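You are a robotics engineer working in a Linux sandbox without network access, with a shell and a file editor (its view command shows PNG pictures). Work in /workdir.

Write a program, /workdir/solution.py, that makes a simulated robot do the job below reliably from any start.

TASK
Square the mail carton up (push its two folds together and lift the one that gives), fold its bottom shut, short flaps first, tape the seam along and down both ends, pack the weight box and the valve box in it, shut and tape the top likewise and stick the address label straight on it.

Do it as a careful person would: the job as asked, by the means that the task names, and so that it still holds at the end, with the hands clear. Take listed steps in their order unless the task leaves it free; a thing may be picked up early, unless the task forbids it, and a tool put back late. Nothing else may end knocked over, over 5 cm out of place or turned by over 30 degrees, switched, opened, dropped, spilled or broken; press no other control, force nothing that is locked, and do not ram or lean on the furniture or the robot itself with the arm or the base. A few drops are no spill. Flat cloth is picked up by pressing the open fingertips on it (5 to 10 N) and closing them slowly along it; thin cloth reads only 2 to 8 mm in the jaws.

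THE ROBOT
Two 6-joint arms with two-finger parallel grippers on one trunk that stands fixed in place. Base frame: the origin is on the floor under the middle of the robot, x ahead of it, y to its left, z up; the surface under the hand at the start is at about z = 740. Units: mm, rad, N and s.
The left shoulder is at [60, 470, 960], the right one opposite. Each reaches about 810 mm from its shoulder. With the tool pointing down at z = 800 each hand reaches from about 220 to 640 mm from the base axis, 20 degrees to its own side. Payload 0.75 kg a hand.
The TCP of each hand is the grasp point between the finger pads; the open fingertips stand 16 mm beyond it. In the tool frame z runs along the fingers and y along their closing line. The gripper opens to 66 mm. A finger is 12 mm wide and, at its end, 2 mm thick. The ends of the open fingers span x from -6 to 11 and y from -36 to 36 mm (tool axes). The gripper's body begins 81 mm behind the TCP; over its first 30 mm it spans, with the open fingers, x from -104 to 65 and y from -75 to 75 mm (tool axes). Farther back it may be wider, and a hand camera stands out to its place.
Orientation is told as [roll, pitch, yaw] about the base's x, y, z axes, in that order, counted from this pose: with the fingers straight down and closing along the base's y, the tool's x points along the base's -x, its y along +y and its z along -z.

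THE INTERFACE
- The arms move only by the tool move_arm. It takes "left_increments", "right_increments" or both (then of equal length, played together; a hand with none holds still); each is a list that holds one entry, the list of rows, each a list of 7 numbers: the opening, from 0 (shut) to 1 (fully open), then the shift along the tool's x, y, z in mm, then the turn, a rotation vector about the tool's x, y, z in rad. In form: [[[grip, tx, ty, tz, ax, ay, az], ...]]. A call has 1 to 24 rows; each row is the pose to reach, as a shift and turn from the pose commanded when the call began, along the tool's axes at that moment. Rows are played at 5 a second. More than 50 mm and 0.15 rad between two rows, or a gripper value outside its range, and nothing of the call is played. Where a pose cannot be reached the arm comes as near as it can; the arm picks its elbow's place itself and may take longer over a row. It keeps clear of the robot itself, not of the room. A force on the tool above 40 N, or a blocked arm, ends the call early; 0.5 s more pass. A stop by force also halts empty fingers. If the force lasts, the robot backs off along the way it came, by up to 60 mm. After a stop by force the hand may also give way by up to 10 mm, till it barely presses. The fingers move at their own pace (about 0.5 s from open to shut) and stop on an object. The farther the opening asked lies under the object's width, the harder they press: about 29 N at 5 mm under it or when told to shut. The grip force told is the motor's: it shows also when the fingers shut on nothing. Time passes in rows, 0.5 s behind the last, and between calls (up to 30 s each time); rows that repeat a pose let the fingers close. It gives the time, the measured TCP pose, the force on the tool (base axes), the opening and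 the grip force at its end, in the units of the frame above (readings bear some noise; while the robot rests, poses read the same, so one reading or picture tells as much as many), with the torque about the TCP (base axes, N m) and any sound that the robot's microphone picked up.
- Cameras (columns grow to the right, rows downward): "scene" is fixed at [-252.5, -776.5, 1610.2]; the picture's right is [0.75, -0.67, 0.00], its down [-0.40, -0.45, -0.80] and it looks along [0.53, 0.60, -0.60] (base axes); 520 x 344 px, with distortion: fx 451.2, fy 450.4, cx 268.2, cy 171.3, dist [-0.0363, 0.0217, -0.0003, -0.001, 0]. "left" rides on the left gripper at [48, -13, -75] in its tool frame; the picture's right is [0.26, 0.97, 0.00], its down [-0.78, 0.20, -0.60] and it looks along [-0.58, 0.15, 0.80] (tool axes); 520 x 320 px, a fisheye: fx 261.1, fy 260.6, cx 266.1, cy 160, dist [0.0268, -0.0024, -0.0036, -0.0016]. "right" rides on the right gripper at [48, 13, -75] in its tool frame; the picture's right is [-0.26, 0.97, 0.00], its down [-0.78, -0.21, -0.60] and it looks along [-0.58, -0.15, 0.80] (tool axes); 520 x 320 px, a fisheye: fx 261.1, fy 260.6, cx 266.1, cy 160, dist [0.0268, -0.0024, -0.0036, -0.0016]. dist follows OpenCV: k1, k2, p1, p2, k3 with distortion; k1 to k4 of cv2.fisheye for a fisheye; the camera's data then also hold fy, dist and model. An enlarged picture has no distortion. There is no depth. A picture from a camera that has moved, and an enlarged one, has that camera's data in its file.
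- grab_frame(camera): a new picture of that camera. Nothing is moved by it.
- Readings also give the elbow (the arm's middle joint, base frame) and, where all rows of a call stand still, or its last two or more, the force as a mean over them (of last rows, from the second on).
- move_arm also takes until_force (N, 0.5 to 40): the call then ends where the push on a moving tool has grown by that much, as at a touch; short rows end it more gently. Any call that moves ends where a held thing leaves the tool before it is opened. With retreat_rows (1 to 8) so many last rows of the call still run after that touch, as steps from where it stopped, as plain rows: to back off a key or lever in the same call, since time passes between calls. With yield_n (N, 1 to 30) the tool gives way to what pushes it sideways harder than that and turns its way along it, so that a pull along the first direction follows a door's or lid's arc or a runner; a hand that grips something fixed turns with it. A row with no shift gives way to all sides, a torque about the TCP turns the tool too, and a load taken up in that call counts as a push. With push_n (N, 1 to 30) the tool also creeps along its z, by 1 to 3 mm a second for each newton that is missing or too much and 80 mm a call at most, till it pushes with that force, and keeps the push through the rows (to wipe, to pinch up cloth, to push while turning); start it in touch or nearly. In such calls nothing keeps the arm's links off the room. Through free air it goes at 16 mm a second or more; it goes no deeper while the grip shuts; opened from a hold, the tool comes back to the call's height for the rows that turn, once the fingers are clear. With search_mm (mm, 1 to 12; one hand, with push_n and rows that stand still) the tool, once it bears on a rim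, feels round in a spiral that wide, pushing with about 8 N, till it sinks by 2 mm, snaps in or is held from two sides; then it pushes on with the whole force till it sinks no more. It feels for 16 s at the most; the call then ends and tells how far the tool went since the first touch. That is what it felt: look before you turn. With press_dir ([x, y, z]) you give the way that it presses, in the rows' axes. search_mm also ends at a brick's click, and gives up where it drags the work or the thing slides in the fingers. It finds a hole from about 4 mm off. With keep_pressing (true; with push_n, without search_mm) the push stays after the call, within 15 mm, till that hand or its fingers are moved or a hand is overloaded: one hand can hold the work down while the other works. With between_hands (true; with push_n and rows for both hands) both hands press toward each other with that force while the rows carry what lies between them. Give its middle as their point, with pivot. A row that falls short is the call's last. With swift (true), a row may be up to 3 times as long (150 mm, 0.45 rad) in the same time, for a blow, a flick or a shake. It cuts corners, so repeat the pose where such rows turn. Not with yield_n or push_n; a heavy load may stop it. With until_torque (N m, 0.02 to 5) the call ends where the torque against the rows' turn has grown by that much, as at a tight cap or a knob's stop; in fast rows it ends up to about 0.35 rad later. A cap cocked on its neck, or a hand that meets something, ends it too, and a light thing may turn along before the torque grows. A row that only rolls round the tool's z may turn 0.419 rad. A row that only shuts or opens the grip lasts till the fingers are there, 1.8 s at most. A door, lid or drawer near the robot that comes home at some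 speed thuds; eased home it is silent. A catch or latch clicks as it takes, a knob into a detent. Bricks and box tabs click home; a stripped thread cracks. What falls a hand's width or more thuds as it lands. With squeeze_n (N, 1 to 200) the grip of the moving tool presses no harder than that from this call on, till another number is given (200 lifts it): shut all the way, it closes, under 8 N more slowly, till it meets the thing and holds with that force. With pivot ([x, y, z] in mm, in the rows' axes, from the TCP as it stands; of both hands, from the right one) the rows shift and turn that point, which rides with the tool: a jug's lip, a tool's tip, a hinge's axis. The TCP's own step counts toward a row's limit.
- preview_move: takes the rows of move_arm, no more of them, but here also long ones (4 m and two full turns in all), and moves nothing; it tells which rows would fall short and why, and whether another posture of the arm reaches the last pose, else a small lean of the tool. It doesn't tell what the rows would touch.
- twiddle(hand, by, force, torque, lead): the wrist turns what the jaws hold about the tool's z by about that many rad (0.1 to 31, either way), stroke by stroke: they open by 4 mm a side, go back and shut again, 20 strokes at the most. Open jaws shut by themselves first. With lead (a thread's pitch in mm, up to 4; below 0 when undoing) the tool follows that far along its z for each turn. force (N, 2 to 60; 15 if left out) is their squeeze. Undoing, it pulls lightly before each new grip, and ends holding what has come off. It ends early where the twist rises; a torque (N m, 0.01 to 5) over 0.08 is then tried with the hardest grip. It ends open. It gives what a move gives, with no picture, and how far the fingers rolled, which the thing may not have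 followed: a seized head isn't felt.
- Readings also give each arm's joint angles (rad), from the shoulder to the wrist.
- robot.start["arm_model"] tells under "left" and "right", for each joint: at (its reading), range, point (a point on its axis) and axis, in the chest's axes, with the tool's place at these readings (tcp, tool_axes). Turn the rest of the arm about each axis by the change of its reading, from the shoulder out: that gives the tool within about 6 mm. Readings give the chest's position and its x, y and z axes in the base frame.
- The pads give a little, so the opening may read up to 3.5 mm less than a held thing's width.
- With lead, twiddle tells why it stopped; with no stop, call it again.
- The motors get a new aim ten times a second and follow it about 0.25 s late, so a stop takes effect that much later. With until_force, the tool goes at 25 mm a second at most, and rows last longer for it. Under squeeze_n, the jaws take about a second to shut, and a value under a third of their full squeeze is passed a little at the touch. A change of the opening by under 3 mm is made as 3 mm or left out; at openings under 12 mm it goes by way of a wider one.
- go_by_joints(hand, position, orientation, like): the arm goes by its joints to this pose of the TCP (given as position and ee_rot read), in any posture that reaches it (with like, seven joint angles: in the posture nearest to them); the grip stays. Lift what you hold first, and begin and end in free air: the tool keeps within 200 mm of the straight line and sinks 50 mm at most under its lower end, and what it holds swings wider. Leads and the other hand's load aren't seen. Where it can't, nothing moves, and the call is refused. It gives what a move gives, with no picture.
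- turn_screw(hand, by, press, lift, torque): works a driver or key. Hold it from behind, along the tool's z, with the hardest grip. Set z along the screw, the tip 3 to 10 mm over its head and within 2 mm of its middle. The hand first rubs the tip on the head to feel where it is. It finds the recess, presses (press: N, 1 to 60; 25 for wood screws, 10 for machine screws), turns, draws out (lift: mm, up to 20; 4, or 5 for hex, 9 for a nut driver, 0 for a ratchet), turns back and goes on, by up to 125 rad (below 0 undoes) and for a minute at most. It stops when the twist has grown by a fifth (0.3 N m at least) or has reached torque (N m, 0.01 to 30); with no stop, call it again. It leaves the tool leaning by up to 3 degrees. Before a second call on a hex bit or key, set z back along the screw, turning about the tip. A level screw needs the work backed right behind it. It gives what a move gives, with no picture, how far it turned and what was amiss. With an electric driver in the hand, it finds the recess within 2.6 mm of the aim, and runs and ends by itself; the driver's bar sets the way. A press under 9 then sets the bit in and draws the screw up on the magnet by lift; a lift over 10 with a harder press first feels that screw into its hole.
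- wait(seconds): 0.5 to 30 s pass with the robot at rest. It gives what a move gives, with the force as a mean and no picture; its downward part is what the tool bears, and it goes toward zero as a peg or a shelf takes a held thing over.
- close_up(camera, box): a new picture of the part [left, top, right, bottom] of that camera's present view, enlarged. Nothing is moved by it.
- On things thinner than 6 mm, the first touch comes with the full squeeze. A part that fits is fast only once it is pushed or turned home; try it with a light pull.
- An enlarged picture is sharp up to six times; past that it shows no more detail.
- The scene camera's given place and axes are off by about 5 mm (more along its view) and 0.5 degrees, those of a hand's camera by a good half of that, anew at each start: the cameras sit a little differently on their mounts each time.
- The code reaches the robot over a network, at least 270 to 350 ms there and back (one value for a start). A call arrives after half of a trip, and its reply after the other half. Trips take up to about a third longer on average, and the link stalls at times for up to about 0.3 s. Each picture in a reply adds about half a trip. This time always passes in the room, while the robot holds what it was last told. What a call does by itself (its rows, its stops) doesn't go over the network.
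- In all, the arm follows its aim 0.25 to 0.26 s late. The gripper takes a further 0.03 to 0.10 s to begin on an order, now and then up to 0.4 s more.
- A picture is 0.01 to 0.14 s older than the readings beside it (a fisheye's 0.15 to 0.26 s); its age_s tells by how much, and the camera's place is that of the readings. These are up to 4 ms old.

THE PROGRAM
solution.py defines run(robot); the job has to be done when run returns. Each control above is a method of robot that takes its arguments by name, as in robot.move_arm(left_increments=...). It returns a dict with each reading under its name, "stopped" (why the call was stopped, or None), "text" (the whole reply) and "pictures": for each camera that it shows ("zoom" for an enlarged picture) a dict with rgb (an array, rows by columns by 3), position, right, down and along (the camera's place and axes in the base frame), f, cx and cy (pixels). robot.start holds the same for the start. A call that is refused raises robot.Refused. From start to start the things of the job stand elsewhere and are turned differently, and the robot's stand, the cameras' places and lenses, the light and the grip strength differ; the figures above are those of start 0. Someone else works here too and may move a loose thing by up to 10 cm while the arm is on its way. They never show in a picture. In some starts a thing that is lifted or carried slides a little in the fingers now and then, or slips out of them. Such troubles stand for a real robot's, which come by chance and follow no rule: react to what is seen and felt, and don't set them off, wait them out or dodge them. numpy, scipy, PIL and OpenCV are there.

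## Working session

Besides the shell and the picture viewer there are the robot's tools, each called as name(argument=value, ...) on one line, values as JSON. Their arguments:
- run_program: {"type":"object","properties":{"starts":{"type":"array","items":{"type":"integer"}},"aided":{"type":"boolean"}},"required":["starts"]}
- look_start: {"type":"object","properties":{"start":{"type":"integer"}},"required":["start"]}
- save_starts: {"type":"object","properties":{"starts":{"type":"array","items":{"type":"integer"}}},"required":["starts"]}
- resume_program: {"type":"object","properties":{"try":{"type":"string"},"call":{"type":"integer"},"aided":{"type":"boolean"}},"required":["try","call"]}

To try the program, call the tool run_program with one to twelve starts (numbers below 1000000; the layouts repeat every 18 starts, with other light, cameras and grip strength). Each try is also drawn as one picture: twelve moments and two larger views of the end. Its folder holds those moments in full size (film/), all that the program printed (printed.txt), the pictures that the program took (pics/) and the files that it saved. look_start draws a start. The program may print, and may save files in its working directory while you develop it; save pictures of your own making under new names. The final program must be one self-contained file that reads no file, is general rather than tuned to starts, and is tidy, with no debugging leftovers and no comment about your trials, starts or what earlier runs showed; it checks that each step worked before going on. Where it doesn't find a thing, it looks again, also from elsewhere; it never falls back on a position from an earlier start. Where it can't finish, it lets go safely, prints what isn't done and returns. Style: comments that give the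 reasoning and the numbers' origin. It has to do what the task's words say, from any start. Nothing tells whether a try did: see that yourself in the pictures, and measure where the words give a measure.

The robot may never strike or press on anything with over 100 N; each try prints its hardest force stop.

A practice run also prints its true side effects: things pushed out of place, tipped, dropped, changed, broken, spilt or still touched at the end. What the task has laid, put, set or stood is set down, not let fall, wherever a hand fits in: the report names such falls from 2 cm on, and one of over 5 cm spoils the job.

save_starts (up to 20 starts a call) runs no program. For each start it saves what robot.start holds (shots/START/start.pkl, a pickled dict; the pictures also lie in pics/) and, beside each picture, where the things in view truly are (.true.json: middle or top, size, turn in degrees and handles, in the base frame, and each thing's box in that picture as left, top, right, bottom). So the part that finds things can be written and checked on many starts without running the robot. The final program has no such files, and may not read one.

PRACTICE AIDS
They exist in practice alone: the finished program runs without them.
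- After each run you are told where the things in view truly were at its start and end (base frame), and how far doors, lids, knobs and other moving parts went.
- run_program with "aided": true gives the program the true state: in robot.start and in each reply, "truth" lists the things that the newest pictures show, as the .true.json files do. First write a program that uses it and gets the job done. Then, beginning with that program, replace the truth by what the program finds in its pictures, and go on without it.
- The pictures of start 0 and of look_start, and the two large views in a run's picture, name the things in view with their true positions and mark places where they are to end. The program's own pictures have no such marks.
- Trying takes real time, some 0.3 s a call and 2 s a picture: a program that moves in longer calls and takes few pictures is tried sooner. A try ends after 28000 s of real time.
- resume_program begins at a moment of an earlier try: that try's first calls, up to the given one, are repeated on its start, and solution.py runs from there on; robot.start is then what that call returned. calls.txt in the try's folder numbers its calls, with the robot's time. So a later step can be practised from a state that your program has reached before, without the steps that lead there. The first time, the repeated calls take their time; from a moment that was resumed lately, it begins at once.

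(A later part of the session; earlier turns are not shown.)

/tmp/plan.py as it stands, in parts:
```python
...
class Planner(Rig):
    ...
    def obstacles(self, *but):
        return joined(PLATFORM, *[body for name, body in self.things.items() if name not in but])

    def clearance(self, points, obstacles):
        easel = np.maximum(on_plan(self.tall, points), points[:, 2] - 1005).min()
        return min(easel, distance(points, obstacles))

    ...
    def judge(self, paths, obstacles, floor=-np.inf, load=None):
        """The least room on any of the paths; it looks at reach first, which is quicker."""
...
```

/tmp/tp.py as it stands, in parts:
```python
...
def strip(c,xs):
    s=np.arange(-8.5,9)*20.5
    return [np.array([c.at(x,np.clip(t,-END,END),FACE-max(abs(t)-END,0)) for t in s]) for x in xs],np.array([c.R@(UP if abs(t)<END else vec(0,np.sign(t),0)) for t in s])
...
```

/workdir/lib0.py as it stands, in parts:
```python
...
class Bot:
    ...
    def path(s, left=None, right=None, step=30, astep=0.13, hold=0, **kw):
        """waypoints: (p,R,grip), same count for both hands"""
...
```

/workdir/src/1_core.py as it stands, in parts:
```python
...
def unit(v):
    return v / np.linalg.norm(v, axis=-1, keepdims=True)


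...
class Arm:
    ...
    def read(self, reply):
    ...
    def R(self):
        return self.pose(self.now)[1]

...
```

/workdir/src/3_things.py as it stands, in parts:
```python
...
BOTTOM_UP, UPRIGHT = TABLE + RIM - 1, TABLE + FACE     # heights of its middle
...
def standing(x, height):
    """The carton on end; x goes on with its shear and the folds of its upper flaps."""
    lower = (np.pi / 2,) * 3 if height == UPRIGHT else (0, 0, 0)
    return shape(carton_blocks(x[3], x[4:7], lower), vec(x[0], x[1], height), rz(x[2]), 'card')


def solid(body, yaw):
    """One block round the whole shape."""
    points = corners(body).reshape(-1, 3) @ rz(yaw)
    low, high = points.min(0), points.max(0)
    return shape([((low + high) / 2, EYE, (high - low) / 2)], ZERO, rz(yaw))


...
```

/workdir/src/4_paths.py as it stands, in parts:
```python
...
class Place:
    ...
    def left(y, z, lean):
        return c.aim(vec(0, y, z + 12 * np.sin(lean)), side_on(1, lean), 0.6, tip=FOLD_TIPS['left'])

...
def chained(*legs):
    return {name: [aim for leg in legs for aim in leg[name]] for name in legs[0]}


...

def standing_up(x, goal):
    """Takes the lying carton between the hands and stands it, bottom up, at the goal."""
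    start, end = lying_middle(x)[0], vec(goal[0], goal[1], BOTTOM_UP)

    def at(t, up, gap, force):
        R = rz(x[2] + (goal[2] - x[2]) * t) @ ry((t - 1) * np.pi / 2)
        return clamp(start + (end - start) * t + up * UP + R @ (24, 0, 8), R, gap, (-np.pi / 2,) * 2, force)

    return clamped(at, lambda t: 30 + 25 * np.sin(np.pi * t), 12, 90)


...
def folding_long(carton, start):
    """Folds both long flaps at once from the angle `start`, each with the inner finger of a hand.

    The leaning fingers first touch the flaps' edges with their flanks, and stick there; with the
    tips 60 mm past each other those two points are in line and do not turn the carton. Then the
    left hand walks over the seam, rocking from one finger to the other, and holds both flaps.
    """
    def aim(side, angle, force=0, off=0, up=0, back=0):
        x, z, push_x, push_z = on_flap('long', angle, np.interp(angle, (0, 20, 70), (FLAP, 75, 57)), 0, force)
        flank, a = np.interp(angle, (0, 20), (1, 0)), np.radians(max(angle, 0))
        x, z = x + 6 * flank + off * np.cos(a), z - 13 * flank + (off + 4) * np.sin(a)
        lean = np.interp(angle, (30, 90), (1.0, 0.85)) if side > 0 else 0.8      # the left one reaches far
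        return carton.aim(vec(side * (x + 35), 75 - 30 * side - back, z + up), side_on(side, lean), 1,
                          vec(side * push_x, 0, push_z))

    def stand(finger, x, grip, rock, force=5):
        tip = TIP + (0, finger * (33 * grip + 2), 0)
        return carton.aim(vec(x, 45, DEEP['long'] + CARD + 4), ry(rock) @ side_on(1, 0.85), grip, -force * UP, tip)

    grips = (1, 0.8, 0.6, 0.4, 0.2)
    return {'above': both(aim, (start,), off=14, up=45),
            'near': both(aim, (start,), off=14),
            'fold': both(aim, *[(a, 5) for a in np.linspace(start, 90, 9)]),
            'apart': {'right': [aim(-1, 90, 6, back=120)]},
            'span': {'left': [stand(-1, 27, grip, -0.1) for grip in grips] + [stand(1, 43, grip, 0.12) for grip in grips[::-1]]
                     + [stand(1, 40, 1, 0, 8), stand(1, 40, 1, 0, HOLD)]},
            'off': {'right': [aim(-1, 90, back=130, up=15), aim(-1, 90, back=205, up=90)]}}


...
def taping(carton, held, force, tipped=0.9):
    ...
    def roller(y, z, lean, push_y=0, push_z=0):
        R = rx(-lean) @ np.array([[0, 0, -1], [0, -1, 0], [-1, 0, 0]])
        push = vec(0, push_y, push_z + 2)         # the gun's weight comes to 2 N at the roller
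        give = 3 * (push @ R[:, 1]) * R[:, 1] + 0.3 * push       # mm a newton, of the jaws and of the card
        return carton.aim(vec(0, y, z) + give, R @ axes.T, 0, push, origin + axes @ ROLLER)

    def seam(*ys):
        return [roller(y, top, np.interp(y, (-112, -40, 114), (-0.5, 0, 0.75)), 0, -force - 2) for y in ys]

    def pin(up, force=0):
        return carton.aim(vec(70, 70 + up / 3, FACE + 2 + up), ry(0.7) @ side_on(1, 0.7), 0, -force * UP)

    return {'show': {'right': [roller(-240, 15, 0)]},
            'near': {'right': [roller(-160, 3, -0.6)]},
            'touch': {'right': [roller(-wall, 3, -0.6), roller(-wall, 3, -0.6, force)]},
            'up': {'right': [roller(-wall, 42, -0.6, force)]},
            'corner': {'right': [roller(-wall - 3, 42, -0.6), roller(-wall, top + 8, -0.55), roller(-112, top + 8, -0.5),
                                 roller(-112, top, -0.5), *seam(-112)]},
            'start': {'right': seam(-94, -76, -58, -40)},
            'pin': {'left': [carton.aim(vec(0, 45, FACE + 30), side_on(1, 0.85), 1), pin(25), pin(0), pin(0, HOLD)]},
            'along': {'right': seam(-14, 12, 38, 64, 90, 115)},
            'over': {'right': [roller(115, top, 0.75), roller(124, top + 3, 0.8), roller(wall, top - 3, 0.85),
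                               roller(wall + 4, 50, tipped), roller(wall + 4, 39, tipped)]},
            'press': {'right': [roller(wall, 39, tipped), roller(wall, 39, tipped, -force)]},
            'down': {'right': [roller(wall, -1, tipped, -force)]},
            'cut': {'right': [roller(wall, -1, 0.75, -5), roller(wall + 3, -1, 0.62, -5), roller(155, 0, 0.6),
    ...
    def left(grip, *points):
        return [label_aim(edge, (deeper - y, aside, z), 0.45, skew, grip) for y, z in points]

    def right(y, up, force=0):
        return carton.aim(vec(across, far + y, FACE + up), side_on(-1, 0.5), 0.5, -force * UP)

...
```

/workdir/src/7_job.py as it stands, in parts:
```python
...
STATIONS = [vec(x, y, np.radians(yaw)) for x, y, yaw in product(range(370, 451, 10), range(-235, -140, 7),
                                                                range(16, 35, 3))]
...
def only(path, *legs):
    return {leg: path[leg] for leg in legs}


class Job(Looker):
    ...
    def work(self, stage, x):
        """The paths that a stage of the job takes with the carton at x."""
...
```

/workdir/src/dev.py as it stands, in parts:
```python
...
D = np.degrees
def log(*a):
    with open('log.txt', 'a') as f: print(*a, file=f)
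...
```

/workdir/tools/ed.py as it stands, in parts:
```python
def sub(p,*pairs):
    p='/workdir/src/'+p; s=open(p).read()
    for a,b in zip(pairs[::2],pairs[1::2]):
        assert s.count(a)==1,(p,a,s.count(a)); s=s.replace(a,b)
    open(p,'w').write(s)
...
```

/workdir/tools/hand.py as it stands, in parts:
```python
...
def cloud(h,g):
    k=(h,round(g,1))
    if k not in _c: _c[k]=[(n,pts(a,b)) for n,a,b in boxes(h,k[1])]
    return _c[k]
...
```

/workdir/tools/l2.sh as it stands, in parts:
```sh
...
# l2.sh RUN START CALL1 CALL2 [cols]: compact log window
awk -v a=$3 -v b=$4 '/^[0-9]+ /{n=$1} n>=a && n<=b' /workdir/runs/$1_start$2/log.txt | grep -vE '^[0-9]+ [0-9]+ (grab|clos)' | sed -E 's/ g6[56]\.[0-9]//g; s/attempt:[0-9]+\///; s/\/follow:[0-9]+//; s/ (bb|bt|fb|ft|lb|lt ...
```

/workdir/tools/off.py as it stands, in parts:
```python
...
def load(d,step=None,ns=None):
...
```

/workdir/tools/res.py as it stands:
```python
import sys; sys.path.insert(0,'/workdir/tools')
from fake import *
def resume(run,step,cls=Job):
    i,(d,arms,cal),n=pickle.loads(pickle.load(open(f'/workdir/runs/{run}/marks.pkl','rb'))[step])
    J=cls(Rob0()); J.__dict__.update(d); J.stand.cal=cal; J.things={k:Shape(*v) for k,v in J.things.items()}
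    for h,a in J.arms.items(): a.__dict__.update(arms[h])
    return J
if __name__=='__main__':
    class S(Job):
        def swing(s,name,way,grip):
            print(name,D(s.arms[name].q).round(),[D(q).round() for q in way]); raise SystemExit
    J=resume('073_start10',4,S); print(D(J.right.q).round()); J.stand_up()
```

View /workdir/pics/m.png

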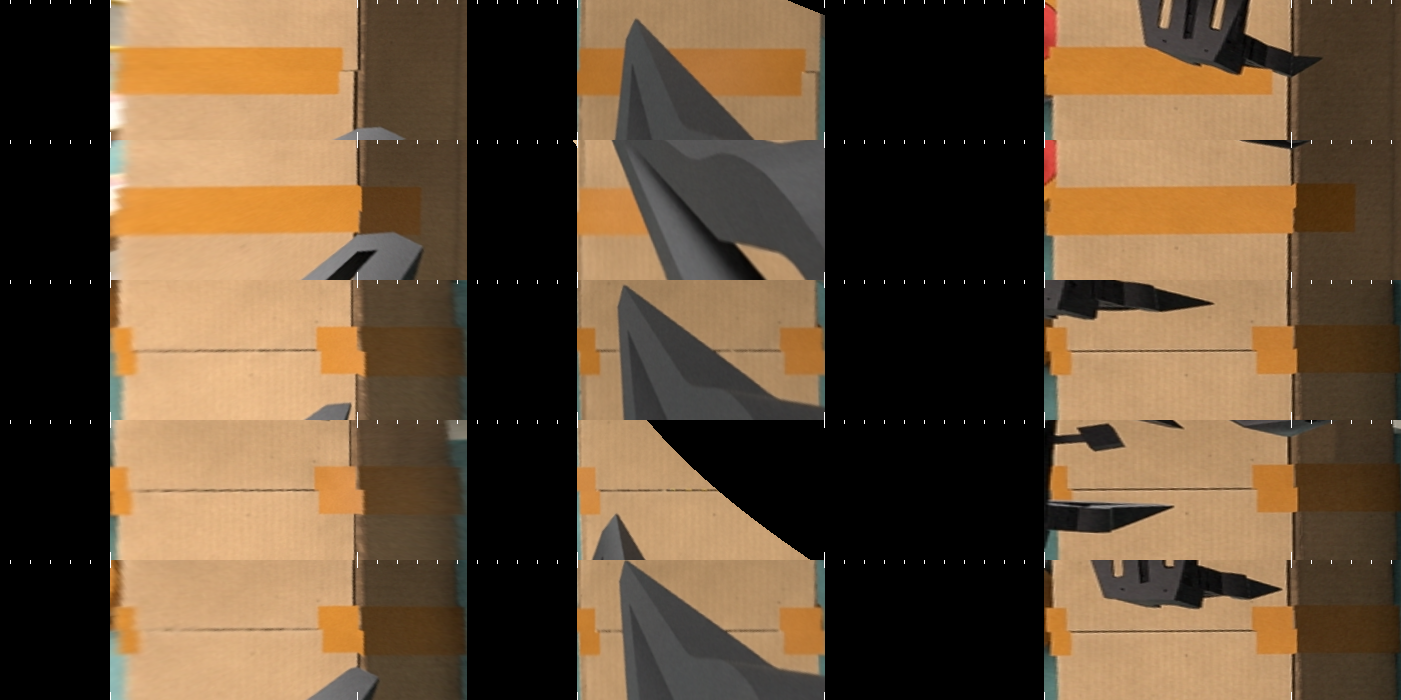

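```bash
cd /workdir && cat src/dev.py src/hook.py; cat tools/mk.py | head -40
```

```text
# ======================================================================= development harness
import pickle, base64, traceback, json, zlib, sys, time
np.set_printoptions(precision=1, suppress=True, linewidth=200)
D = np.degrees
def log(*a):
    with open('log.txt', 'a') as f: print(*a, file=f)
def kpose(new):
    P=[];Q=[]
    for k,t in new.items():
        w=k.split()
        if k=='mail carton': P.append(vec(0,0,-86.75)); Q.append(t['centre'])
        elif w[:2]==['mail','carton'] and w[2]!='inside':
            p={'left':vec(0,121.75,0),'right':vec(0,-121.75,0),'front':vec(0,0,-86.75),'back':vec(0,0,86.75)}[w[2]]
            if w[3]=='wall': P.append(p); Q.append(t['centre'])
            else: P.append(p+vec((47 if p[1] else 51)*(1 if w[3]=='top' else -1),0,0)); Q.append(t['pivot'])
    if 'mail carton' not in new or len(P)<3: return None
    P,Q=np.array(P),np.array(Q); R=Rotation.align_vectors(Q-Q.mean(0),P-P.mean(0))[0].as_matrix()
    return Q.mean(0)-R@P.mean(0),R
class Spy:
    def __init__(s, robot):
        s.robot=robot; s.start=robot.start; s.Refused=robot.Refused; s.job=None; s.n=0; s.truth={}; s.new={}; s.pics=[]; s.pending=None; s.clock=robot.start.get('clock',0); s.see(robot.start); s.lastct=''; s.t0=time.process_time()
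    def see(s,r):
        if 'truth' in r: s.new={t['name']:t for t in r['truth']}; s.truth.update(s.new)
    def ct(s):
        n=s.new; o=[]
        if 'mail carton' in n:
            t=n['mail carton']; k=kpose(n); w=[x['now'] for m,x in n.items() if m.endswith('wall') and 'now' in x]
            if k and w and abs(w[0]-90)<15: o.append('K%s y%.0f t%s'%(k[0].round().astype(int),t['yaw']+90,t['tilt']))
            else: o.append(f"C{[int(x) for x in t['centre']]} y{t['yaw']+90:.0f} t{t['tilt']}")
        for k in sorted(n):
            if 'now' in n[k] and 'back wall' not in k and 'right wall' not in k: o.append(''.join(w[0] for w in k.split()[2:])[:2]+f"{n[k]['now']:.0f}")
        return ' '.join(o)
    def flush(s):
        if not s.pending: return
        name,where,r,hands=s.pending; s.pending=None; o=f"{s.n:3d} {s.clock:5.0f} {where}"
        for h in hands:
            a=s.job.arms[h]; o+=f" {h[0]}{a.p.round().astype(int)} e{(a.p-a.aim.p).round().astype(int)} F{np.round(r[h+'_wrist_force']).astype(int)} g{a.gap}"
            if np.linalg.norm(a.p-a.aim.p)>22 or np.abs(a.q-a.now).max()>.3: o+=f" FAR q{D(a.q).round().astype(int)} now{D(a.now).round().astype(int)} "+' '.join(l for l in r['text'].split('\n') if not l.startswith(('left_','right_','clock','chest','truth')))[:200]
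        o+=''.join(' '+l for l in r.get('text','').split('\n') if 'heard' in l)
        if r.get('stopped'): o+=' STOPPED '+r['stopped'][:90]
        c=s.ct()
        if c!=s.lastct and c[:1] in ('K','C'): o+=' | '+c; s.lastct=c
        log(' '.join(o.split()).replace('[ ','['))
    def __getattr__(s,name):
        def call(**k):
            s.flush(); fr=[f for f in traceback.extract_stack() if f.filename==run.__code__.co_filename and JOBLINE<f.lineno<DEVLINE]
            r=getattr(s.robot,name)(**k); s.n+=1; s.see(r); s.clock=r.get('clock',s.clock)
            if name in ('grab_frame','close_up'):
                c=k['camera']; a=s.job.arms.get(c); pic=r['pictures']['zoom' if name=='close_up' else c]
                s.pics.append(dict(n=s.n,step=s.step,cam=c,pic={**pic,'rgb':cv2.imencode('.png',np.uint8(pic['rgb']))[1].tobytes()},reply={x:y for x,y in (r if 'left_position' in r else s.last).items() if x not in('pictures','text','truth')},truth=s.new,cal={h:m.cal.copy() for h,m in {**s.job.arms,'scene':s.job.stand}.items()}))
            if 'left_position' in r: s.last=r
            s.pending=(name,(name[:4]+':'+k.get('camera','')+' ' if name!='move_arm' else '')+'/'.join(f'{f.name}:{f.lineno-JOBLINE}' for f in fr[-2:]),r,[h for h in SIDE if h+'_increments' in k])
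            return r
        return call
def state(job):
    d={k:v for k,v in job.__dict__.items() if k not in ('robot','arms','left','right','stand','first') and not callable(v)}
    d['things']={k:tuple(v) for k,v in job.things.items()}; d['loads']={k:(*v[:2],tuple(v[2])) for k,v in job.loads.items()}; d['views']=[]
    return d,{h:dict(a.__dict__) for h,a in job.arms.items()},job.stand.cal
def run(robot):
    spy=Spy(robot); spy.step='init'; spy.last=robot.start; job=Job(spy); spy.job=job; skip=None; marks={}
    if RESUME:
        skip,(d,arms,cal),spy.n=pickle.loads(zlib.decompress(base64.b64decode(RESUME))); job.__dict__.update(d); job.stand.cal=cal; job.things={k:Shape(*v) for k,v in job.things.items()}; job.loads={k:Load(*v[:2],Aim(*v[2])) for k,v in job.loads.items()}
        for h,a in job.arms.items(): a.__dict__.update(arms[h])
        job.take(robot.start)
    spy.marks=marks
    if 'HOOK' in globals(): HOOK(job,spy)
    try:
        if skip is not None and skip>=50: spy.step='resumed'; skip-=49; AFTER(job,spy,skip-1)
        for i,(name,step) in enumerate(job.steps()):
            if skip is not None and i<skip: continue
            spy.flush(); spy.step=name; spy.i=i
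            try: marks[i]=pickle.dumps((i,state(job),spy.n))
            except Exception as e: log('NOMARK',e)
            if UPTO is not None and i>=UPTO: break
            log('=====',i,name,'cpu %.0f'%(time.process_time()-spy.t0))
            if not job.attempt(step): log('===== FAILED'); break
        spy.flush(); log('===== END')
    except Exception:
        spy.flush(); log('===== FAILED',''.join(traceback.format_exc().splitlines(True)[-5:]))
    pickle.dump(marks,open('marks.pkl','wb')); pickle.dump(spy.pics,open('views.pkl','wb')); json.dump(spy.truth,open('truth.json','w'))

def tdiff(spy,job,name,x):
    t=spy.new.get({'carton':'mail carton','label':'address label','tape gun':'red tape gun'}.get(name,name))
    if not t: return 'unseen'
    if name=='carton' and job.height:
        k=kpose(spy.new)
        if not k: return 'nok'
        y=k[1][:,1]; return 'err %s'%np.r_[x[:2]-k[0][:2],D(shortest(x[2]-np.arctan2(-y[0],y[1])))]
    return 'err %s'%np.r_[x[:2]-t['centre'][:2],D(shortest(x[2]-np.radians(t['yaw']+90*(name in('carton','label')))))]
def HOOK(job,spy):
    global find,fit
    find0,fit0=find,fit; last=[None]
    def find(*a): last[0]=find0(*a); return last[0]
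    def fit(*a,**k): last[0]=fit0(*a,**k); return last[0]
    def wrap(n,after):
        f=getattr(job,n)
        def g(*a,**k):
            r=None
            try: r=f(*a,**k); return r
            finally:
                spy.flush()
                try: after(r,*a,**k)
                except Exception as e: log('HOOKERR',n,repr(e))
        setattr(job,n,g)
    def looked(r,name,*h,**k):
        f=last[0]
        if f: log(' '.join(f"@ look {name} {np.r_[f.x[:2],D(f.x[2:])].round().astype(int)} {tdiff(spy,job,name,f.x)} n{f.points} w{f.wrong:.2f} s{max(f.sigma[:2]):.1f} | {spy.ct() if name=='carton' else ''}".split()).replace('[ ','['))
    wrap('locate',looked)
    def held(r):
        t=spy.new.get('red tape gun'); a=job.right; f=last[0]
        o='' if not t else 'true c %s h %s'%(a.R.T@(t['centre']-a.p),a.R.T@(t['handles'][0]-a.p))
        og,ax=gun_in_hand(f.x); log('@ held',np.r_[D(f.x[0]),f.x[1:]],'n',f.points,'w%.2f'%f.wrong,'sig',np.r_[D(f.sigma[0]),f.sigma[1:]],'est c',og,'h',og+ax@vec(-88,-17.6,0),o)
    wrap('gun_held',held)
    wrap('calibrate',lambda r,v:log('@ cal',*[tdiff(spy,job,n,x) for n,x in job.x.items()]))
    wrap('carry',lambda r,name,plan,goal,room:log('@ carry',name,plan.keywords,room))
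    wrap('lies_inside',lambda r,n:log('@ inside',n,r))
    wrap('tape_lies',lambda r:log('@ tape lies',r))
    def inhand(r):
        f=last[0]; log('@ label held',r if r is None else np.r_[D(r[0]),r[1:]],'skew',D(job.skew))
    wrap('label_in_hand',inhand)
    wrap('check_label',lambda r:log('@ label',np.r_[last[0].x[:2],D(last[0].x[2])],'n',last[0].points,'true',spy.truth['address label']['centre'],spy.truth['address label']['yaw'],'carton',spy.truth['mail carton']['yaw']))
    rec=job.recover
    def recover(keep):
        spy.flush(); e=sys.exc_info(); log('@ TROUBLE',e[1],[f'{f.name}:{f.lineno-JOBLINE}' for f in traceback.extract_tb(e[2]) if f.lineno<DEVLINE][1:]); rec(keep)
    job.recover=recover
    tape=job.tape
    def taped():
        r=tape(); spy.flush(); return r
    job.tape=taped
    if 'EXP' in globals(): EXP(job,spy)
def AFTER(job,spy,i):
    job.tape(); job.lay_gun(job.x['tape gun']); job.look('carton',*SIDE)
#!/usr/bin/env python3
"""mk.py final | mk.py [upto=N] [from=TRY:STEP] [hook] : builds solution.py"""
import sys,glob,pickle,base64,zlib,os
src=[open(f).read() for f in sorted(glob.glob('/workdir/src/[1-7]_*.py'))]; main=''.join(src)
a=dict(x.split('=') if '=' in x else (x,1) for x in sys.argv[1:])
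if 'final' not in a:
    res=None
    if 'from' in a:
        t,s=a['from'].split(':'); d=glob.glob(f'/workdir/runs/{t}*')[0]; raw=pickle.load(open(d+'/marks.pkl','rb'))[int(s)]; res=base64.b64encode(zlib.compress(raw)).decode()
        print(d.split('/')[-1],'call',pickle.loads(raw)[2])
    main+=open('/workdir/src/dev.py').read()+f"JOBLINE={''.join(src[:6]).count(chr(10))}; DEVLINE={main.count(chr(10))+1}; UPTO={a.get('upto')}; RESUME={res!r}\n"
    main+=open('/workdir/src/hook.py').read() if os.path.exists('/workdir/src/hook.py') else ''
    if 'exp' in a: main+=open('/workdir/src/exp.py').read()
open('/workdir/solution.py','w').write(main)
```

```bash
cd /workdir && python3 - <<'E'
import sys; sys.path.insert(0,'tools')
from off import *
V,M,T=load('083_start40',ns=[761,762,763])
for v in V:
    for k,t in v.truth.items():
        if 'gun' in k: print(k,t)
import re,glob
for d in sorted(glob.glob('runs/08[03]_start*')):
    L=open(d+'/log.txt').read().split('\n')
    for i,l in enumerate(L):
        if l.startswith('@ held'):
            a=[np.array(s.split(),float) for s in re.findall(r'\[([^\]]*)\]',l)[:6]]
            if len(a)<6: continue
            def rol(c,h):
                u=unit((c-h)*(1,0,1)); return c+141*u,u
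            e,u=rol(a[2],a[3]); t,_=rol(a[4],a[5]); n=np.cross(u,(0,1,0))
            s=''
            for m in L[i+1:i+70]:
                if 'lay_gun' in m or 'TROUBLE' in m: break
                if 'follow' in m: 
                    h=m.split('heard:')[1].split('|')[0] if 'heard:' in m else ''
                    s+=(''.join(w.strip()[0] for w in h.split(',')) if h else '-')+' '
            ok=[m[12:] for m in L[i:i+70] if m.startswith('@ tape lies')]
            print(d[5:].replace('_start','/'),a[0][[0,1,3]].round(),'lat %.0f y %.0f'%((t-e)@n,(t-e)[1]),s,ok[0][:1] if ok else '')
E
```

```text
red tape gun {'name': 'red tape gun', 'centre': [557.0, -446.0, 951.0], 'size': [307.0, 125.0, 58.0], 'yaw': 33.0, 'tilt': 94, 'foot_top_z': [796.0, 1107.0], 'handles': [[544.0, -434.0, 1045.0]]}
red tape gun {'name': 'red tape gun', 'centre': [557.0, -446.0, 951.0], 'size': [307.0, 125.0, 58.0], 'yaw': 33.0, 'tilt': 94, 'foot_top_z': [796.0, 1107.0], 'handles': [[544.0, -434.0, 1045.0]]}
red tape gun {'name': 'red tape gun', 'centre': [557.0, -446.0, 951.0], 'size': [307.0, 125.0, 58.0], 'yaw': 33.0, 'tilt': 94, 'foot_top_z': [796.0, 1107.0], 'handles': [[544.0, -434.0, 1045.0]]}
080/23 [ 53. -53.  -1.] lat 5 y -1 - r r r - rrr r - rr rrr rr - - r rr s - -  T
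080/23 [ 51. -52.  -4.] lat 5 y -1 - rsr srr r - rrr r - rr rrr rr - - r rsr rs - -  T
080/25 [ 53. -53.  -4.] lat -0 y -3 - r r rr - rrr r - rr rrr rr - - r r s - -  T
080/25 [ 52. -53.  -2.] lat 2 y -3 - rsr srr r - rrr r - rr rrr rr - - r rsr rs - -  T
080/26 [ 53. -51.  -7.] lat -1 y 2 - r r rr - rrr r - rr rrr rr - - r r s - -  T
080/26 [ 54. -50.  -2.] lat 3 y 3 - r sr rr - rrr r - rr rrr rr - r rrsr rs - -  T
080/28 [ 51. -52.  -8.] lat 1 y -3 - r r rr - rrr r - rrr rr rr - - r r s - -  T
080/28 [ 52. -49.  -7.] lat 0 y -1 - rsr sr rr - rrr r - rrr rr rr - - r r srs - -  T
080/29 [ 53. -48.  -4.] lat 3 y -1 - r r rr - rrr r - rr rrr rr - - r r s - -  T
080/29 [ 54. -48.  -3.] lat 2 y -1 - rsr sr rr - rrr r - rr rrr rr - - r rsr rs - -  T
080/30 [ 54. -50.  -2.] lat 2 y -0 - r r r - rrr r - rr rrr rr - - r r s - -  T
080/30 [ 55. -48.  -3.] lat 2 y 0 - r sr rr r r - - - s - - - - - - - -  F
080/30 [ 53. -48.  -5.] lat 0 y 0 - r sr r - rrr r - rr rrr rr - - r rsr rs - -  T
080/32 [ 52. -48.  -8.] lat -0 y 3 - r r rr - rrr r - rr rr rrr - - r r s - -  T
080/32 [ 52. -51.  -6.] lat 3 y 3 - rsr srr r - rrr r - rr rrr rr - r r srs - -  T
080/33 [ 54. -65.  -5.] lat -3 y -4 - r r r - rrr r - rr rrr rr - - r r s - -  T
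080/33 [ 51. -51.  -7.] lat 1 y -4 - rsr sr rr - rrr r - rr rrr rr - - r rsr rs - -  T
080/35 [ 50. -52.  -6.] lat -3 y -2 - r r r - rrr r - rr rr rrr - - r r s - -  T
080/35 [ 49. -52.  -9.] lat -7 y -3 - rsr sr r - - r - s - - - - - - - - -  F
080/35 [ 51. -52.  -5.] lat -6 y -2 - rsr srr r - rrr r - rr rr rrr - - r rsr rs - -  T
083/36 [ 52. -50.  -6.] lat 4 y 0 - r r rr - rrr r - rr rrr rr - - r r s - -  T
083/36 [ 50. -51.  -6.] lat 5 y 1 - rsr srr r - rrr r - rr rrr rr - - r rsr rs - -  T
083/37 [ 52. -54.  -3.] lat 4 y -1 - r r r - rrr r - rrr rr rr - - r r s - -  T
083/37 [ 51. -51.  -2.] lat 4 y -1 - rsr srr r - rrr r - rrr rr rr - - r rsr rs - -  T
083/38 [ 53. -59.  -1.] lat -0 y -0 - r r r - rrr r r rr rr rr - - r rr s - -  T
083/38 [ 52. -54.  -3.] lat -5 y 0 - rsr srr r - rrr r - rrr rr rr - - r rsr rs - -  T
083/39 [ 53. -51.  -3.] lat 3 y -2 - r r rr - rrr r - rr rrr rr - - r r s - -  T
083/39 [ 53. -50.  -2.] lat 1 y -1 - r r r - rrr r - rr rrr rr - - r rsr s - -  T
083/40 [ 55. -49.  -3.] lat -6 y 3 - - r sr - rrr r - rr rr rr - - - - s - -  F
083/40 [ 56. -48.  -2.] lat -5 y 3 - r - sr - - - - srr rr rrr - - r r s - -  T
083/40 [ 55. -51.  -4.] lat -6 y 2 - rsr sr sr - - - - s - rr - r rsr s - -  F
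083/40 [ 55. -58.  -2.] lat -4 y 1 - r - sr - - - - s - - - - - - - -  F
083/40 [ 54. -56.  -6.] lat -6 y 2 - r - - - s - - - - - - - - - - -  F
083/40 [ 57. -51.   1.] lat -4 y 1 - r sr sr - - - - s - -  
083/42 [ 52. -50.  -2.] lat 4 y -0 - r r rr - rrr r - rr rrr rr - - r r s - -  T
083/42 [ 51. -50.  -3.] lat 3 y 0 - r sr r - rrr r - rr rr rrr - - r rsr rs - -  T
083/49 [ 55. -49.  -0.] lat 0 y -2 - r r r - rrr r - rrr rr rr - - r r s - -  
083/52 [ 54. -51.  -3.] lat -0 y -2 - r r r - rrr r - rrr rr rr - - r r s - -  T
083/52 [ 50. -52.  -6.] lat 4 y -2 - rsr srr r - rrr r - rr rrr rr - - r rsr rs - -  T
```

```bash
cd /workdir && grep -nE "lay_gun|TROUBLE|look tape gun|put_back" runs/083_start49/log.txt | sed -E 's/attempt:[0-9]+\///; s/ (bb|bt|fb|ft|lb|lt|rb|rt)-?[01]\b//g' | cut -c1-210 | tail -28; ls runs/083_start49/film; cat runs/083_start49/truth.json | python3 -c "
import json,sys
t=json.load(sys.stdin)
for k,v in t.items():
    if 'mail carton ' not in k: print(k,v['centre'] if 'centre' in v else v,v.get('size'),v.get('yaw'),v.get('tilt'))"
```

```text
92:@ look tape gun [334 -403 17] err [-3.2 -0.5 -0.4] n310 w0.00 s0.5 |
97:@ look tape gun [333 -403 16] err [-4.3 0. -0.5] n357 w0.00 s0.3 |
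103:@ look tape gun [333 -403 16] err [-4.2 0. -0.8] n335 w0.00 s0.1 |
109:96 247 lay_out:251/lay_gun:379 r[316 -507 915] e[-2 4 -6] F[-6 6 -4] g21.6
110:97 252 lay_gun:380/follow:31 r[316 -511 770] e[-3 1 -1] F[-5 -2 13] g21.9
111:98 254 lay_gun:384/follow:31 r[317 -511 769] e[-2 1 -2] F[0 -1 3] g59.8
112:99 257 lay_gun:385/follow:31 r[318 -511 880] e[-1 1 -1] F[-1 1 -6] g59.8
284:@ look tape gun [353 -483 16] err [-4. -1. 0.2] n326 w0.00 s0.4 |
289:@ look tape gun [352 -483 16] err [-4.5 -0.7 0. ] n374 w0.00 s0.3 |
295:@ look tape gun [353 -483 16] err [-4.4 -0.5 -0.2] n354 w0.01 s0.2 |
328:291 747 seal:443/lay_gun:379 r[346 -505 1094] e[-1 -1 -2] F[6 -3 0] g21.6
329:292 752 seal:443/lay_gun:379 r[313 -511 933] e[1 0 -1] F[0 -1 1] g21.6
330:293 754 seal:443/lay_gun:379 r[320 -512 921] e[1 0 0] F[0 -1 0] g21.6
331:294 760 lay_gun:380/follow:31 r[329 -511 782] e[0 0 0] F[-2 2 3] g21.6 STOPPED stopped in row 22 (right hand): the force on the tool passed its limit at 41 N (the readin
332:@ TROUBLE an arm was stopped on its way ['seal:443', 'lay_gun:380', 'follow:31', 'move:-1246', 'play:-1281', 'go_on:-1275']
335:297 764 put_back:569/lay_gun:379 r[314 -511 918] e[-3 0 -3] F[7 -3 -4] g21.6
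336:298 770 lay_gun:380/follow:31 r[316 -511 782] e[0 0 0] F[-2 0 8] g21.6 STOPPED stopped in row 22 (right hand): the force on the tool passed its limit at 40 N (the readin
00_0s.png
01_18s.png
02_56s.png
03_82s.png
04_103s.png
05_138s.png
06_237s.png
07_303s.png
08_395s.png
09_505s.png
10_701s.png
11_788s.png
mail carton [318.0, -226.0, 876.0] [240.0, 101.0, 4.0] -66.0 90
weight box [374.0, 546.0, 758.0] [120.0, 55.0, 36.0] -180.0 0
valve box [309.0, 364.0, 760.0] [110.0, 52.0, 40.0] -180.0 0
address label [439.0, 237.0, 815.0] [76.0, 114.0, 0.0] -68.0 0
label feeder [463.0, 247.0, 777.0] [120.0, 118.0, 75.0] -68.0 0
red tape gun [282.0, -676.0, 767.0] [307.0, 125.0, 58.0] 153.0 176
leaflet [750.0, -130.0, 873.0] [420.0, 193.0, 265.0] -91.0 0
```

View /workdir/runs/083_start49/film.png

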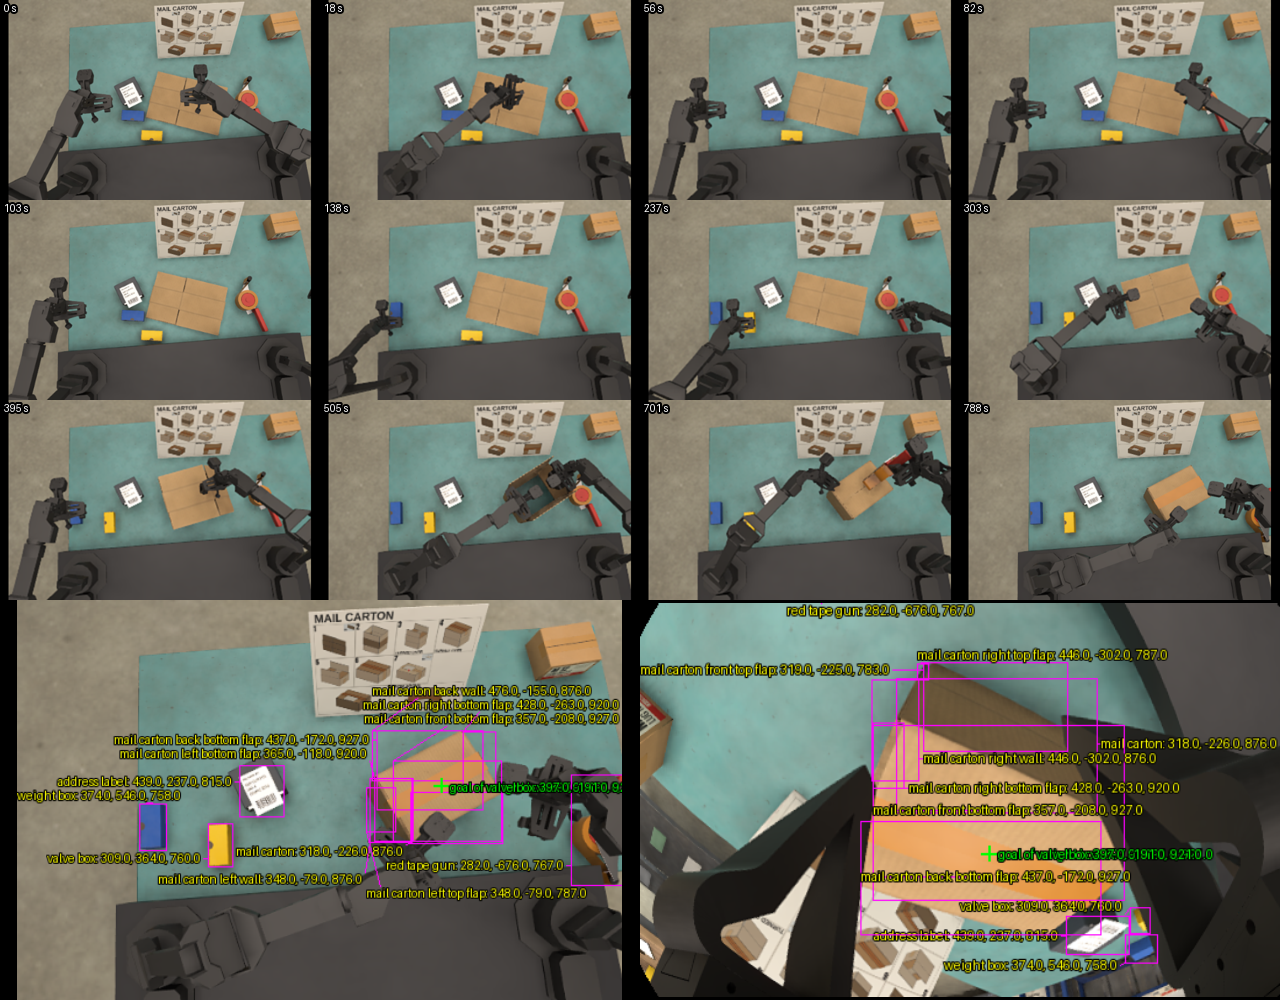

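```bash
cd /workdir && cat tools/ed.py && sed -n 1,56p src/3_things.py && sed -n 1,60p src/6_look.py
```

```text
def sub(p,*pairs):
    p='/workdir/src/'+p; s=open(p).read()
    for a,b in zip(pairs[::2],pairs[1::2]):
        assert s.count(a)==1,(p,a,s.count(a)); s=s.replace(a,b)
    open(p,'w').write(s)
def between(p,a,b,new):
    p='/workdir/src/'+p; s=open(p).read(); assert s.count(a)==1,(a,s.count(a)); i=s.index(a); j=s.index(b,i+1) if b else len(s)
    open(p,'w').write(s[:i]+new+s[j:])
# ---------------------------------------------------------------------------- the things
# All sizes are measured on the things. A pose x begins with x, y and yaw on the table.

EYE = np.eye(3)
CARD = 3.5                    # thickness of the card
WIDE, LONG = 85, 120          # half the carton between its creases, across and along the seam
DEEP = {'long': 51, 'short': 47}      # from its middle to the creases of the flaps
FLAP = 86
FACE = DEEP['long'] + CARD / 2        # from its middle to a shut face
END = LONG + CARD                     # ... to the outside of an end wall
RIM = DEEP['long'] + FLAP             # ... and to the edge of an open flap
BOTTOM_UP, UPRIGHT = TABLE + RIM - 1, TABLE + FACE     # heights of its middle


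def carton_blocks(shear, upper=(0, 0, 0), lower=(0, 0, 0)):
    """The carton with z along its tube and y along the seam; shear 0 is square, -pi/2 flat.

    upper and lower give how far the short flaps, the long flap at +x and that at -x are folded in.
    """
    across = vec(np.cos(shear), np.sin(shear), 0)
    blocks = []
    for s in (1, -1):
        walls = (('long', s * WIDE * across, rz((1 - s) * np.pi / 2), LONG - 0.4, 1 + (s < 0)),
                 ('short', vec(0, s * LONG, 0), rz(shear + s * np.pi / 2), WIDE - 2.4, 0))
        for kind, inner, R, half, k in walls:         # R's x is the wall's outward normal
            middle = inner + R[:, 0] * CARD / 2
            blocks.append((middle, R, (CARD / 2, half + 1, DEEP[kind])))
            for end, folds in ((1, upper), (-1, lower)):
                F = R @ ry(-end * folds[k])
                blocks.append((middle + end * (DEEP[kind] * UP + FLAP / 2 * F[:, 2]), F,
                               (CARD / 2, half - 1, FLAP / 2)))
    return blocks


def lying_middle(x):
    """Middle and axes of the carton as it lies on its front wall, bottom towards the robot.

    x holds the pose of the front wall and the angle by which the carton is open.
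    """
    R = rz(x[2]) @ ry(-np.pi / 2)
    return vec(x[0], x[1], TABLE) + R @ vec(CARD + WIDE * np.sin(x[3]), -WIDE * np.cos(x[3]), 0), R


def lying(x):
    return shape(carton_blocks(x[3] - np.pi / 2), *lying_middle(x), 'card')


def flat(x):
    return lying((*x[:3], 0.035))        # the folds keep it 2 degrees open


def standing(x, height):
    """The carton on end; x goes on with its shear and the folds of its upper flaps."""
    lower = (np.pi / 2,) * 3 if height == UPRIGHT else (0, 0, 0)
    return shape(carton_blocks(x[3], x[4:7], lower), vec(x[0], x[1], height), rz(x[2]), 'card')

# ---------------------------------------------------------------------------- the looking

# Postures to survey the table from. Two of each arm look along its own side. The others are spread
# so that their pictures of the flat carton fix the arm's offsets to about 1.5 mm at the fingertips.
SURVEY = {
    'left': [(-0.08, -0.03, 1.66, -0.6, 1.52, -1.55), (-0.67, 0.19, 1.37, -0.51, 1.26, -2.08),
             (-0.96, 0.65, 1.15, -0.33, 0.49, -1.96), (-1.3, 0.66, 0.83, 0.32, 1.83, -1.08),
             (-1.46, 0.78, 1.06, 0.94, 1.06, 0.06), (-1.16, -0.15, 2.29, 0.59, 0.54, -0.83),
             (-0.51, 0.43, 1.68, -0.98, 1.27, -0.19), (-0.82, 0.79, 0.95, -0.75, 1.56, 1.01),
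             (-0.78, 0.22, 2.02, -1.25, 0.48, 1.38)],
    'right': [(-0.55, -0.79, 2.49, 0.64, 0.98, -2.17), (0.4, 0.35, 1.75, 0.75, 1.72, -1.4),
              (1.18, 0.47, 1.37, -0.57, 1.35, -0.66), (1.39, -0.2, 2.41, -1.25, 0.89, -1.99),
              (0.78, 0.4, 1.54, -0.43, 1.66, 1.2), (-0.11, 0.12, 2.0, 0.2, 1.52, -0.02),
              (-0.52, -0.52, 2.38, 1.01, 1.27, 0.62), (-0.07, -0.1, 1.74, 0.59, 1.6, 1.42),
              (-0.61, 0.22, 1.33, 0.49, 1.95, 0.99)]}
ANYWHERE = vec(50, 50, 0.3)       # spread of a pose that the pictures alone are to settle
SEEN = {'carton': flat, 'weight box': partial(box_seen, 'weight box'), 'valve box': partial(box_seen, 'valve box'),
        'label': label, 'tape gun': gun}


class Looker(Planner):
    """Finds the things and keeps their poses in self.x."""

    def __init__(self, robot):
        super().__init__(robot)
        self.stand = Stand()
        self.first = {name: View(picture, self.arms.get(name, self.stand))
                      for name, picture in robot.start['pictures'].items()}
        self.x = {}
        self.views = []           # those of the last look
        self.height = None        # of the carton's middle, once it stands
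        self.tries = 0            # how often the present step has failed

    def view(self, camera):
        picture = self.take(self.robot.grab_frame(camera=camera))['pictures'][camera]
        return View(picture, self.arms.get(camera, self.stand))

    def close_up(self, point, radius):
        uv = self.first['scene'].pixels(point + radius * np.vstack([EYE, -EYE]))[0]
        size = vec(*self.first['scene'].hue.shape[1::-1])
        box = np.r_[np.clip(uv.min(0) - 12, 0, size - 60), np.clip(uv.max(0) + 12, 60, size)]
        return View(self.robot.close_up(camera='scene', box=[int(v) for v in box])['pictures']['zoom'], self.stand)

    def model(self, name):
        if name != 'carton':
            return SEEN[name]
        return partial(standing, height=self.height) if self.height else lying

    def place(self, name, x):
        self.x[name] = x = vec(*x)
        if name == 'carton':
            self.things[name] = solid(self.model(name)(x), x[2])
        else:
            self.things[name] = box(name, x) if name in BOXES else feeder(x) if name == 'label' else gun(x, GUN_BULK)

    def survey(self):
        for name in SIDE:
            self.swing(name, [REST[name]], 1)
        views = [self.view('scene')]
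        for name, postures in SURVEY.items():
```

```bash
cd /workdir && cp -r src src_083 && python3 - <<'E'
import sys; sys.path.insert(0,'tools')
from ed import *
sub('4_paths.py','''def standing_up(x, goal):''','''def swept(path, body):
    """The points that the carton passes through between the hands, if it ends as `body`."""
    def frame(left, right):
        y, z = unit(right.push), right.R[:, 1]
        return (left.p + right.p) / 2, np.array([np.cross(y, z), y, z])

    frames = list(map(frame, *chained(path['turn'], path['down']).values()))
    points = (cloud(body) - frames[-1][0]) @ frames[-1][1].T
    return np.vstack([origin + points @ axes for origin, axes in frames])


def standing_up(x, goal):''',
'''            'span': {'left': [stand(-1, 27, grip, -0.1) for grip in grips] + [stand(1, 43, grip, 0.12) for grip in grips[::-1]]
''','''            'span': {'left': [stand(-1, 27, grip, -0.1) for grip in grips]
                     + [stand(1, 43, grip, 0.12) for grip in grips[::-1]]
''',
'''[roller(-wall - 3, 42, -0.6), roller(-wall, top + 8, -0.55), roller(-112, top + 8, -0.5),
                                 roller(-112, top, -0.5), *seam(-112)]},''','''[roller(-wall - 3, 42, -0.6), roller(-wall, top + 8, -0.55),
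                                 roller(-112, top + 8, -0.5), roller(-112, top, -0.5), *seam(-112)]},''')
E
sed -n 60,120p src/6_look.py; python3 tools/mk.py; python3 - <<'E'
import sys,time; sys.path.insert(0,'/workdir/tools')
from res import *
J=resume('083_start45',4); x=J.x['carton']; print(x,J.x['label'])
ob=J.obstacles('carton','tape gun')
t=time.time(); out=[]
for g in STATIONS:
    p=standing_up(x,g); r=J.clearance(swept(p,solid(standing(np.r_[g,0,0,0,0],BOTTOM_UP),g[2])),ob)
    out.append((r,g))
print((time.time()-t)/len(out))
out.sort(key=lambda o:-o[0])
n=0
for r,g in out:
    if r<3: break
    w=J.judge(J.work('bottom short',g)+[only(standing_up(x,g),'turn','off')],ob,3)
    if w>3: print(round(r),round(w),g[:2],D(g[2]).round()); n+=1
    if n>15: break
print([round(r) for r,g in out if abs(g[0]-400)<1 and abs(g[1]+179)<1])
E
```

```text
        for name, postures in SURVEY.items():
            for q in postures:
                self.swing(name, [vec(*q) + (0.06 * self.tries, 0, 0, 0, 0, 0)], 1)
                views.append(self.view(name))
            self.swing(name, [REST[name]], 1)
        self.calibrate(views + [self.view('scene')])

    def calibrate(self, views):
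        """Fits the offsets of arms and cameras together with the things, and maps the table."""
        change = np.linalg.norm(cv2.GaussianBlur(views[0].hue - views[-1].hue, (0, 0), 1.5), axis=2)
        check(cv2.erode(np.uint8(change > 0.15), np.ones((3, 3))).sum() < 600, 'something moved during the survey')
        x = {}

        def together(start, gates):
            def model(v):
                self.left.cal, self.right.cal, self.stand.cal = np.split(v[:36], (15, 30))
                return [SEEN[name](pose) for name, pose in zip(x, v[36:].reshape(-1, 3))]

            poses = np.concatenate(list(x.values()))
            found = fit(views, model, np.r_[np.zeros(36), poses],
                        np.r_[Arm.SPREAD, Arm.SPREAD, Stand.SPREAD, np.tile(ANYWHERE, len(x))], np.r_[start, poses], gates)
            x.update(zip(list(x), found.x[36:].reshape(-1, 3)))
            check(found.points > 1500 and found.wrong < 0.06, 'the pictures of the table disagree')
            return found.x[:36]

        self.left.cal, self.right.cal, self.stand.cal = np.split(np.zeros(36), (15, 30))
        x['carton'] = search(views, flat, np.arange(-0.8, 1, 0.08), around(vec(420, -100), 300))
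        offsets = together(np.zeros(36), (40, 30, 24, 16, 10, 6, 4, 3, 3))
        beside = (depth(footprint(flat(x['carton']), PLAN[0, 0], PLAN.shape[:2])) < -15) & (PLAN[..., 0] < 720)
        left = PLAN[..., 1] > x['carton'][1]
        half_turn = np.arange(-1.5, 1.6, 0.1)
        for name in ('weight box', 'valve box', 'label', 'tape gun'):
            start = search(views, SEEN[name], half_turn, beside & (~left if name == 'tape gun' else left))
            found = find(views, SEEN[name], [start], ANYWHERE)
            check(sure(found), f'the {name} is not to be seen')
            x[name] = found.x
        together(offsets, (6, 4, 3, 3))
        for name, pose in x.items():
            self.place(name, np.r_[pose, 0.035] if name == 'carton' else pose)
        # The table is where two views show it or a known thing lies; behind that stands the easel.
        known = np.any([footprint(body, PLAN[0, 0], PLAN.shape[:2]) for body in self.things.values()], 0)
        seen = np.uint8((votes(views, 'table', TABLE) >= 2) | known)
        seen = filled(cv2.morphologyEx(seen, cv2.MORPH_CLOSE, np.ones((9, 9)), borderValue=0))
        self.table = depth(seen)
        self.tall = -depth(~seen & (PLAN[..., 0] > 560))

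    def outlook(self, name, point, away):
        """Brings a hand's camera to look down at a point from `away` mm; each new try, from elsewhere."""
        arm, lens = self.arms[name], self.first[name]
        bearing = np.arctan2(*(point - arm.shoulder)[1::-1])
        obstacles = self.obstacles(other=name)

        def aim(option):
            R = rz(bearing + option[0]) @ ry(-option[1]) @ DOWN
            return Aim(point - R @ (lens.origin + away * lens.axes[:, 2]), R, 1)

        wanted = 0.5 * np.sin(2.1 * self.tries)
        option, room = best(product(np.arange(-5, 6) * 0.25, (-0.15, 0, 0.15, 0.3, 0.45, 0.6)),
                            lambda option, floor: self.rehearse(name, [aim(option)], obstacles, None, floor)[0],
                            lambda option: 4 * abs(option[0] - wanted) + 6 * abs(option[1]))
        if room > 5:
[ 370.2 -288.5    0.1    1.6] [492.9   8.6   0.6]
0.0055125889594322425
20 5 [ 380. -214.] 16.0
19 7 [ 380. -214.] 19.0
19 3 [ 390. -214.] 22.0
19 11 [ 380. -207.] 16.0
18 16 [ 370. -207.] 16.0
18 4 [ 370. -221.] 16.0
18 10 [ 370. -214.] 16.0
18 8 [ 380. -214.] 22.0
18 7 [ 390. -207.] 16.0
18 13 [ 380. -207.] 19.0
17 5 [ 370. -221.] 19.0
17 11 [ 370. -214.] 19.0
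17 17 [ 370. -207.] 19.0
17 20 [ 370. -200.] 16.0
17 6 [ 370. -221.] 22.0
17 12 [ 370. -214.] 22.0
[2, 1, 0, 0, 0, 0, -1]
```

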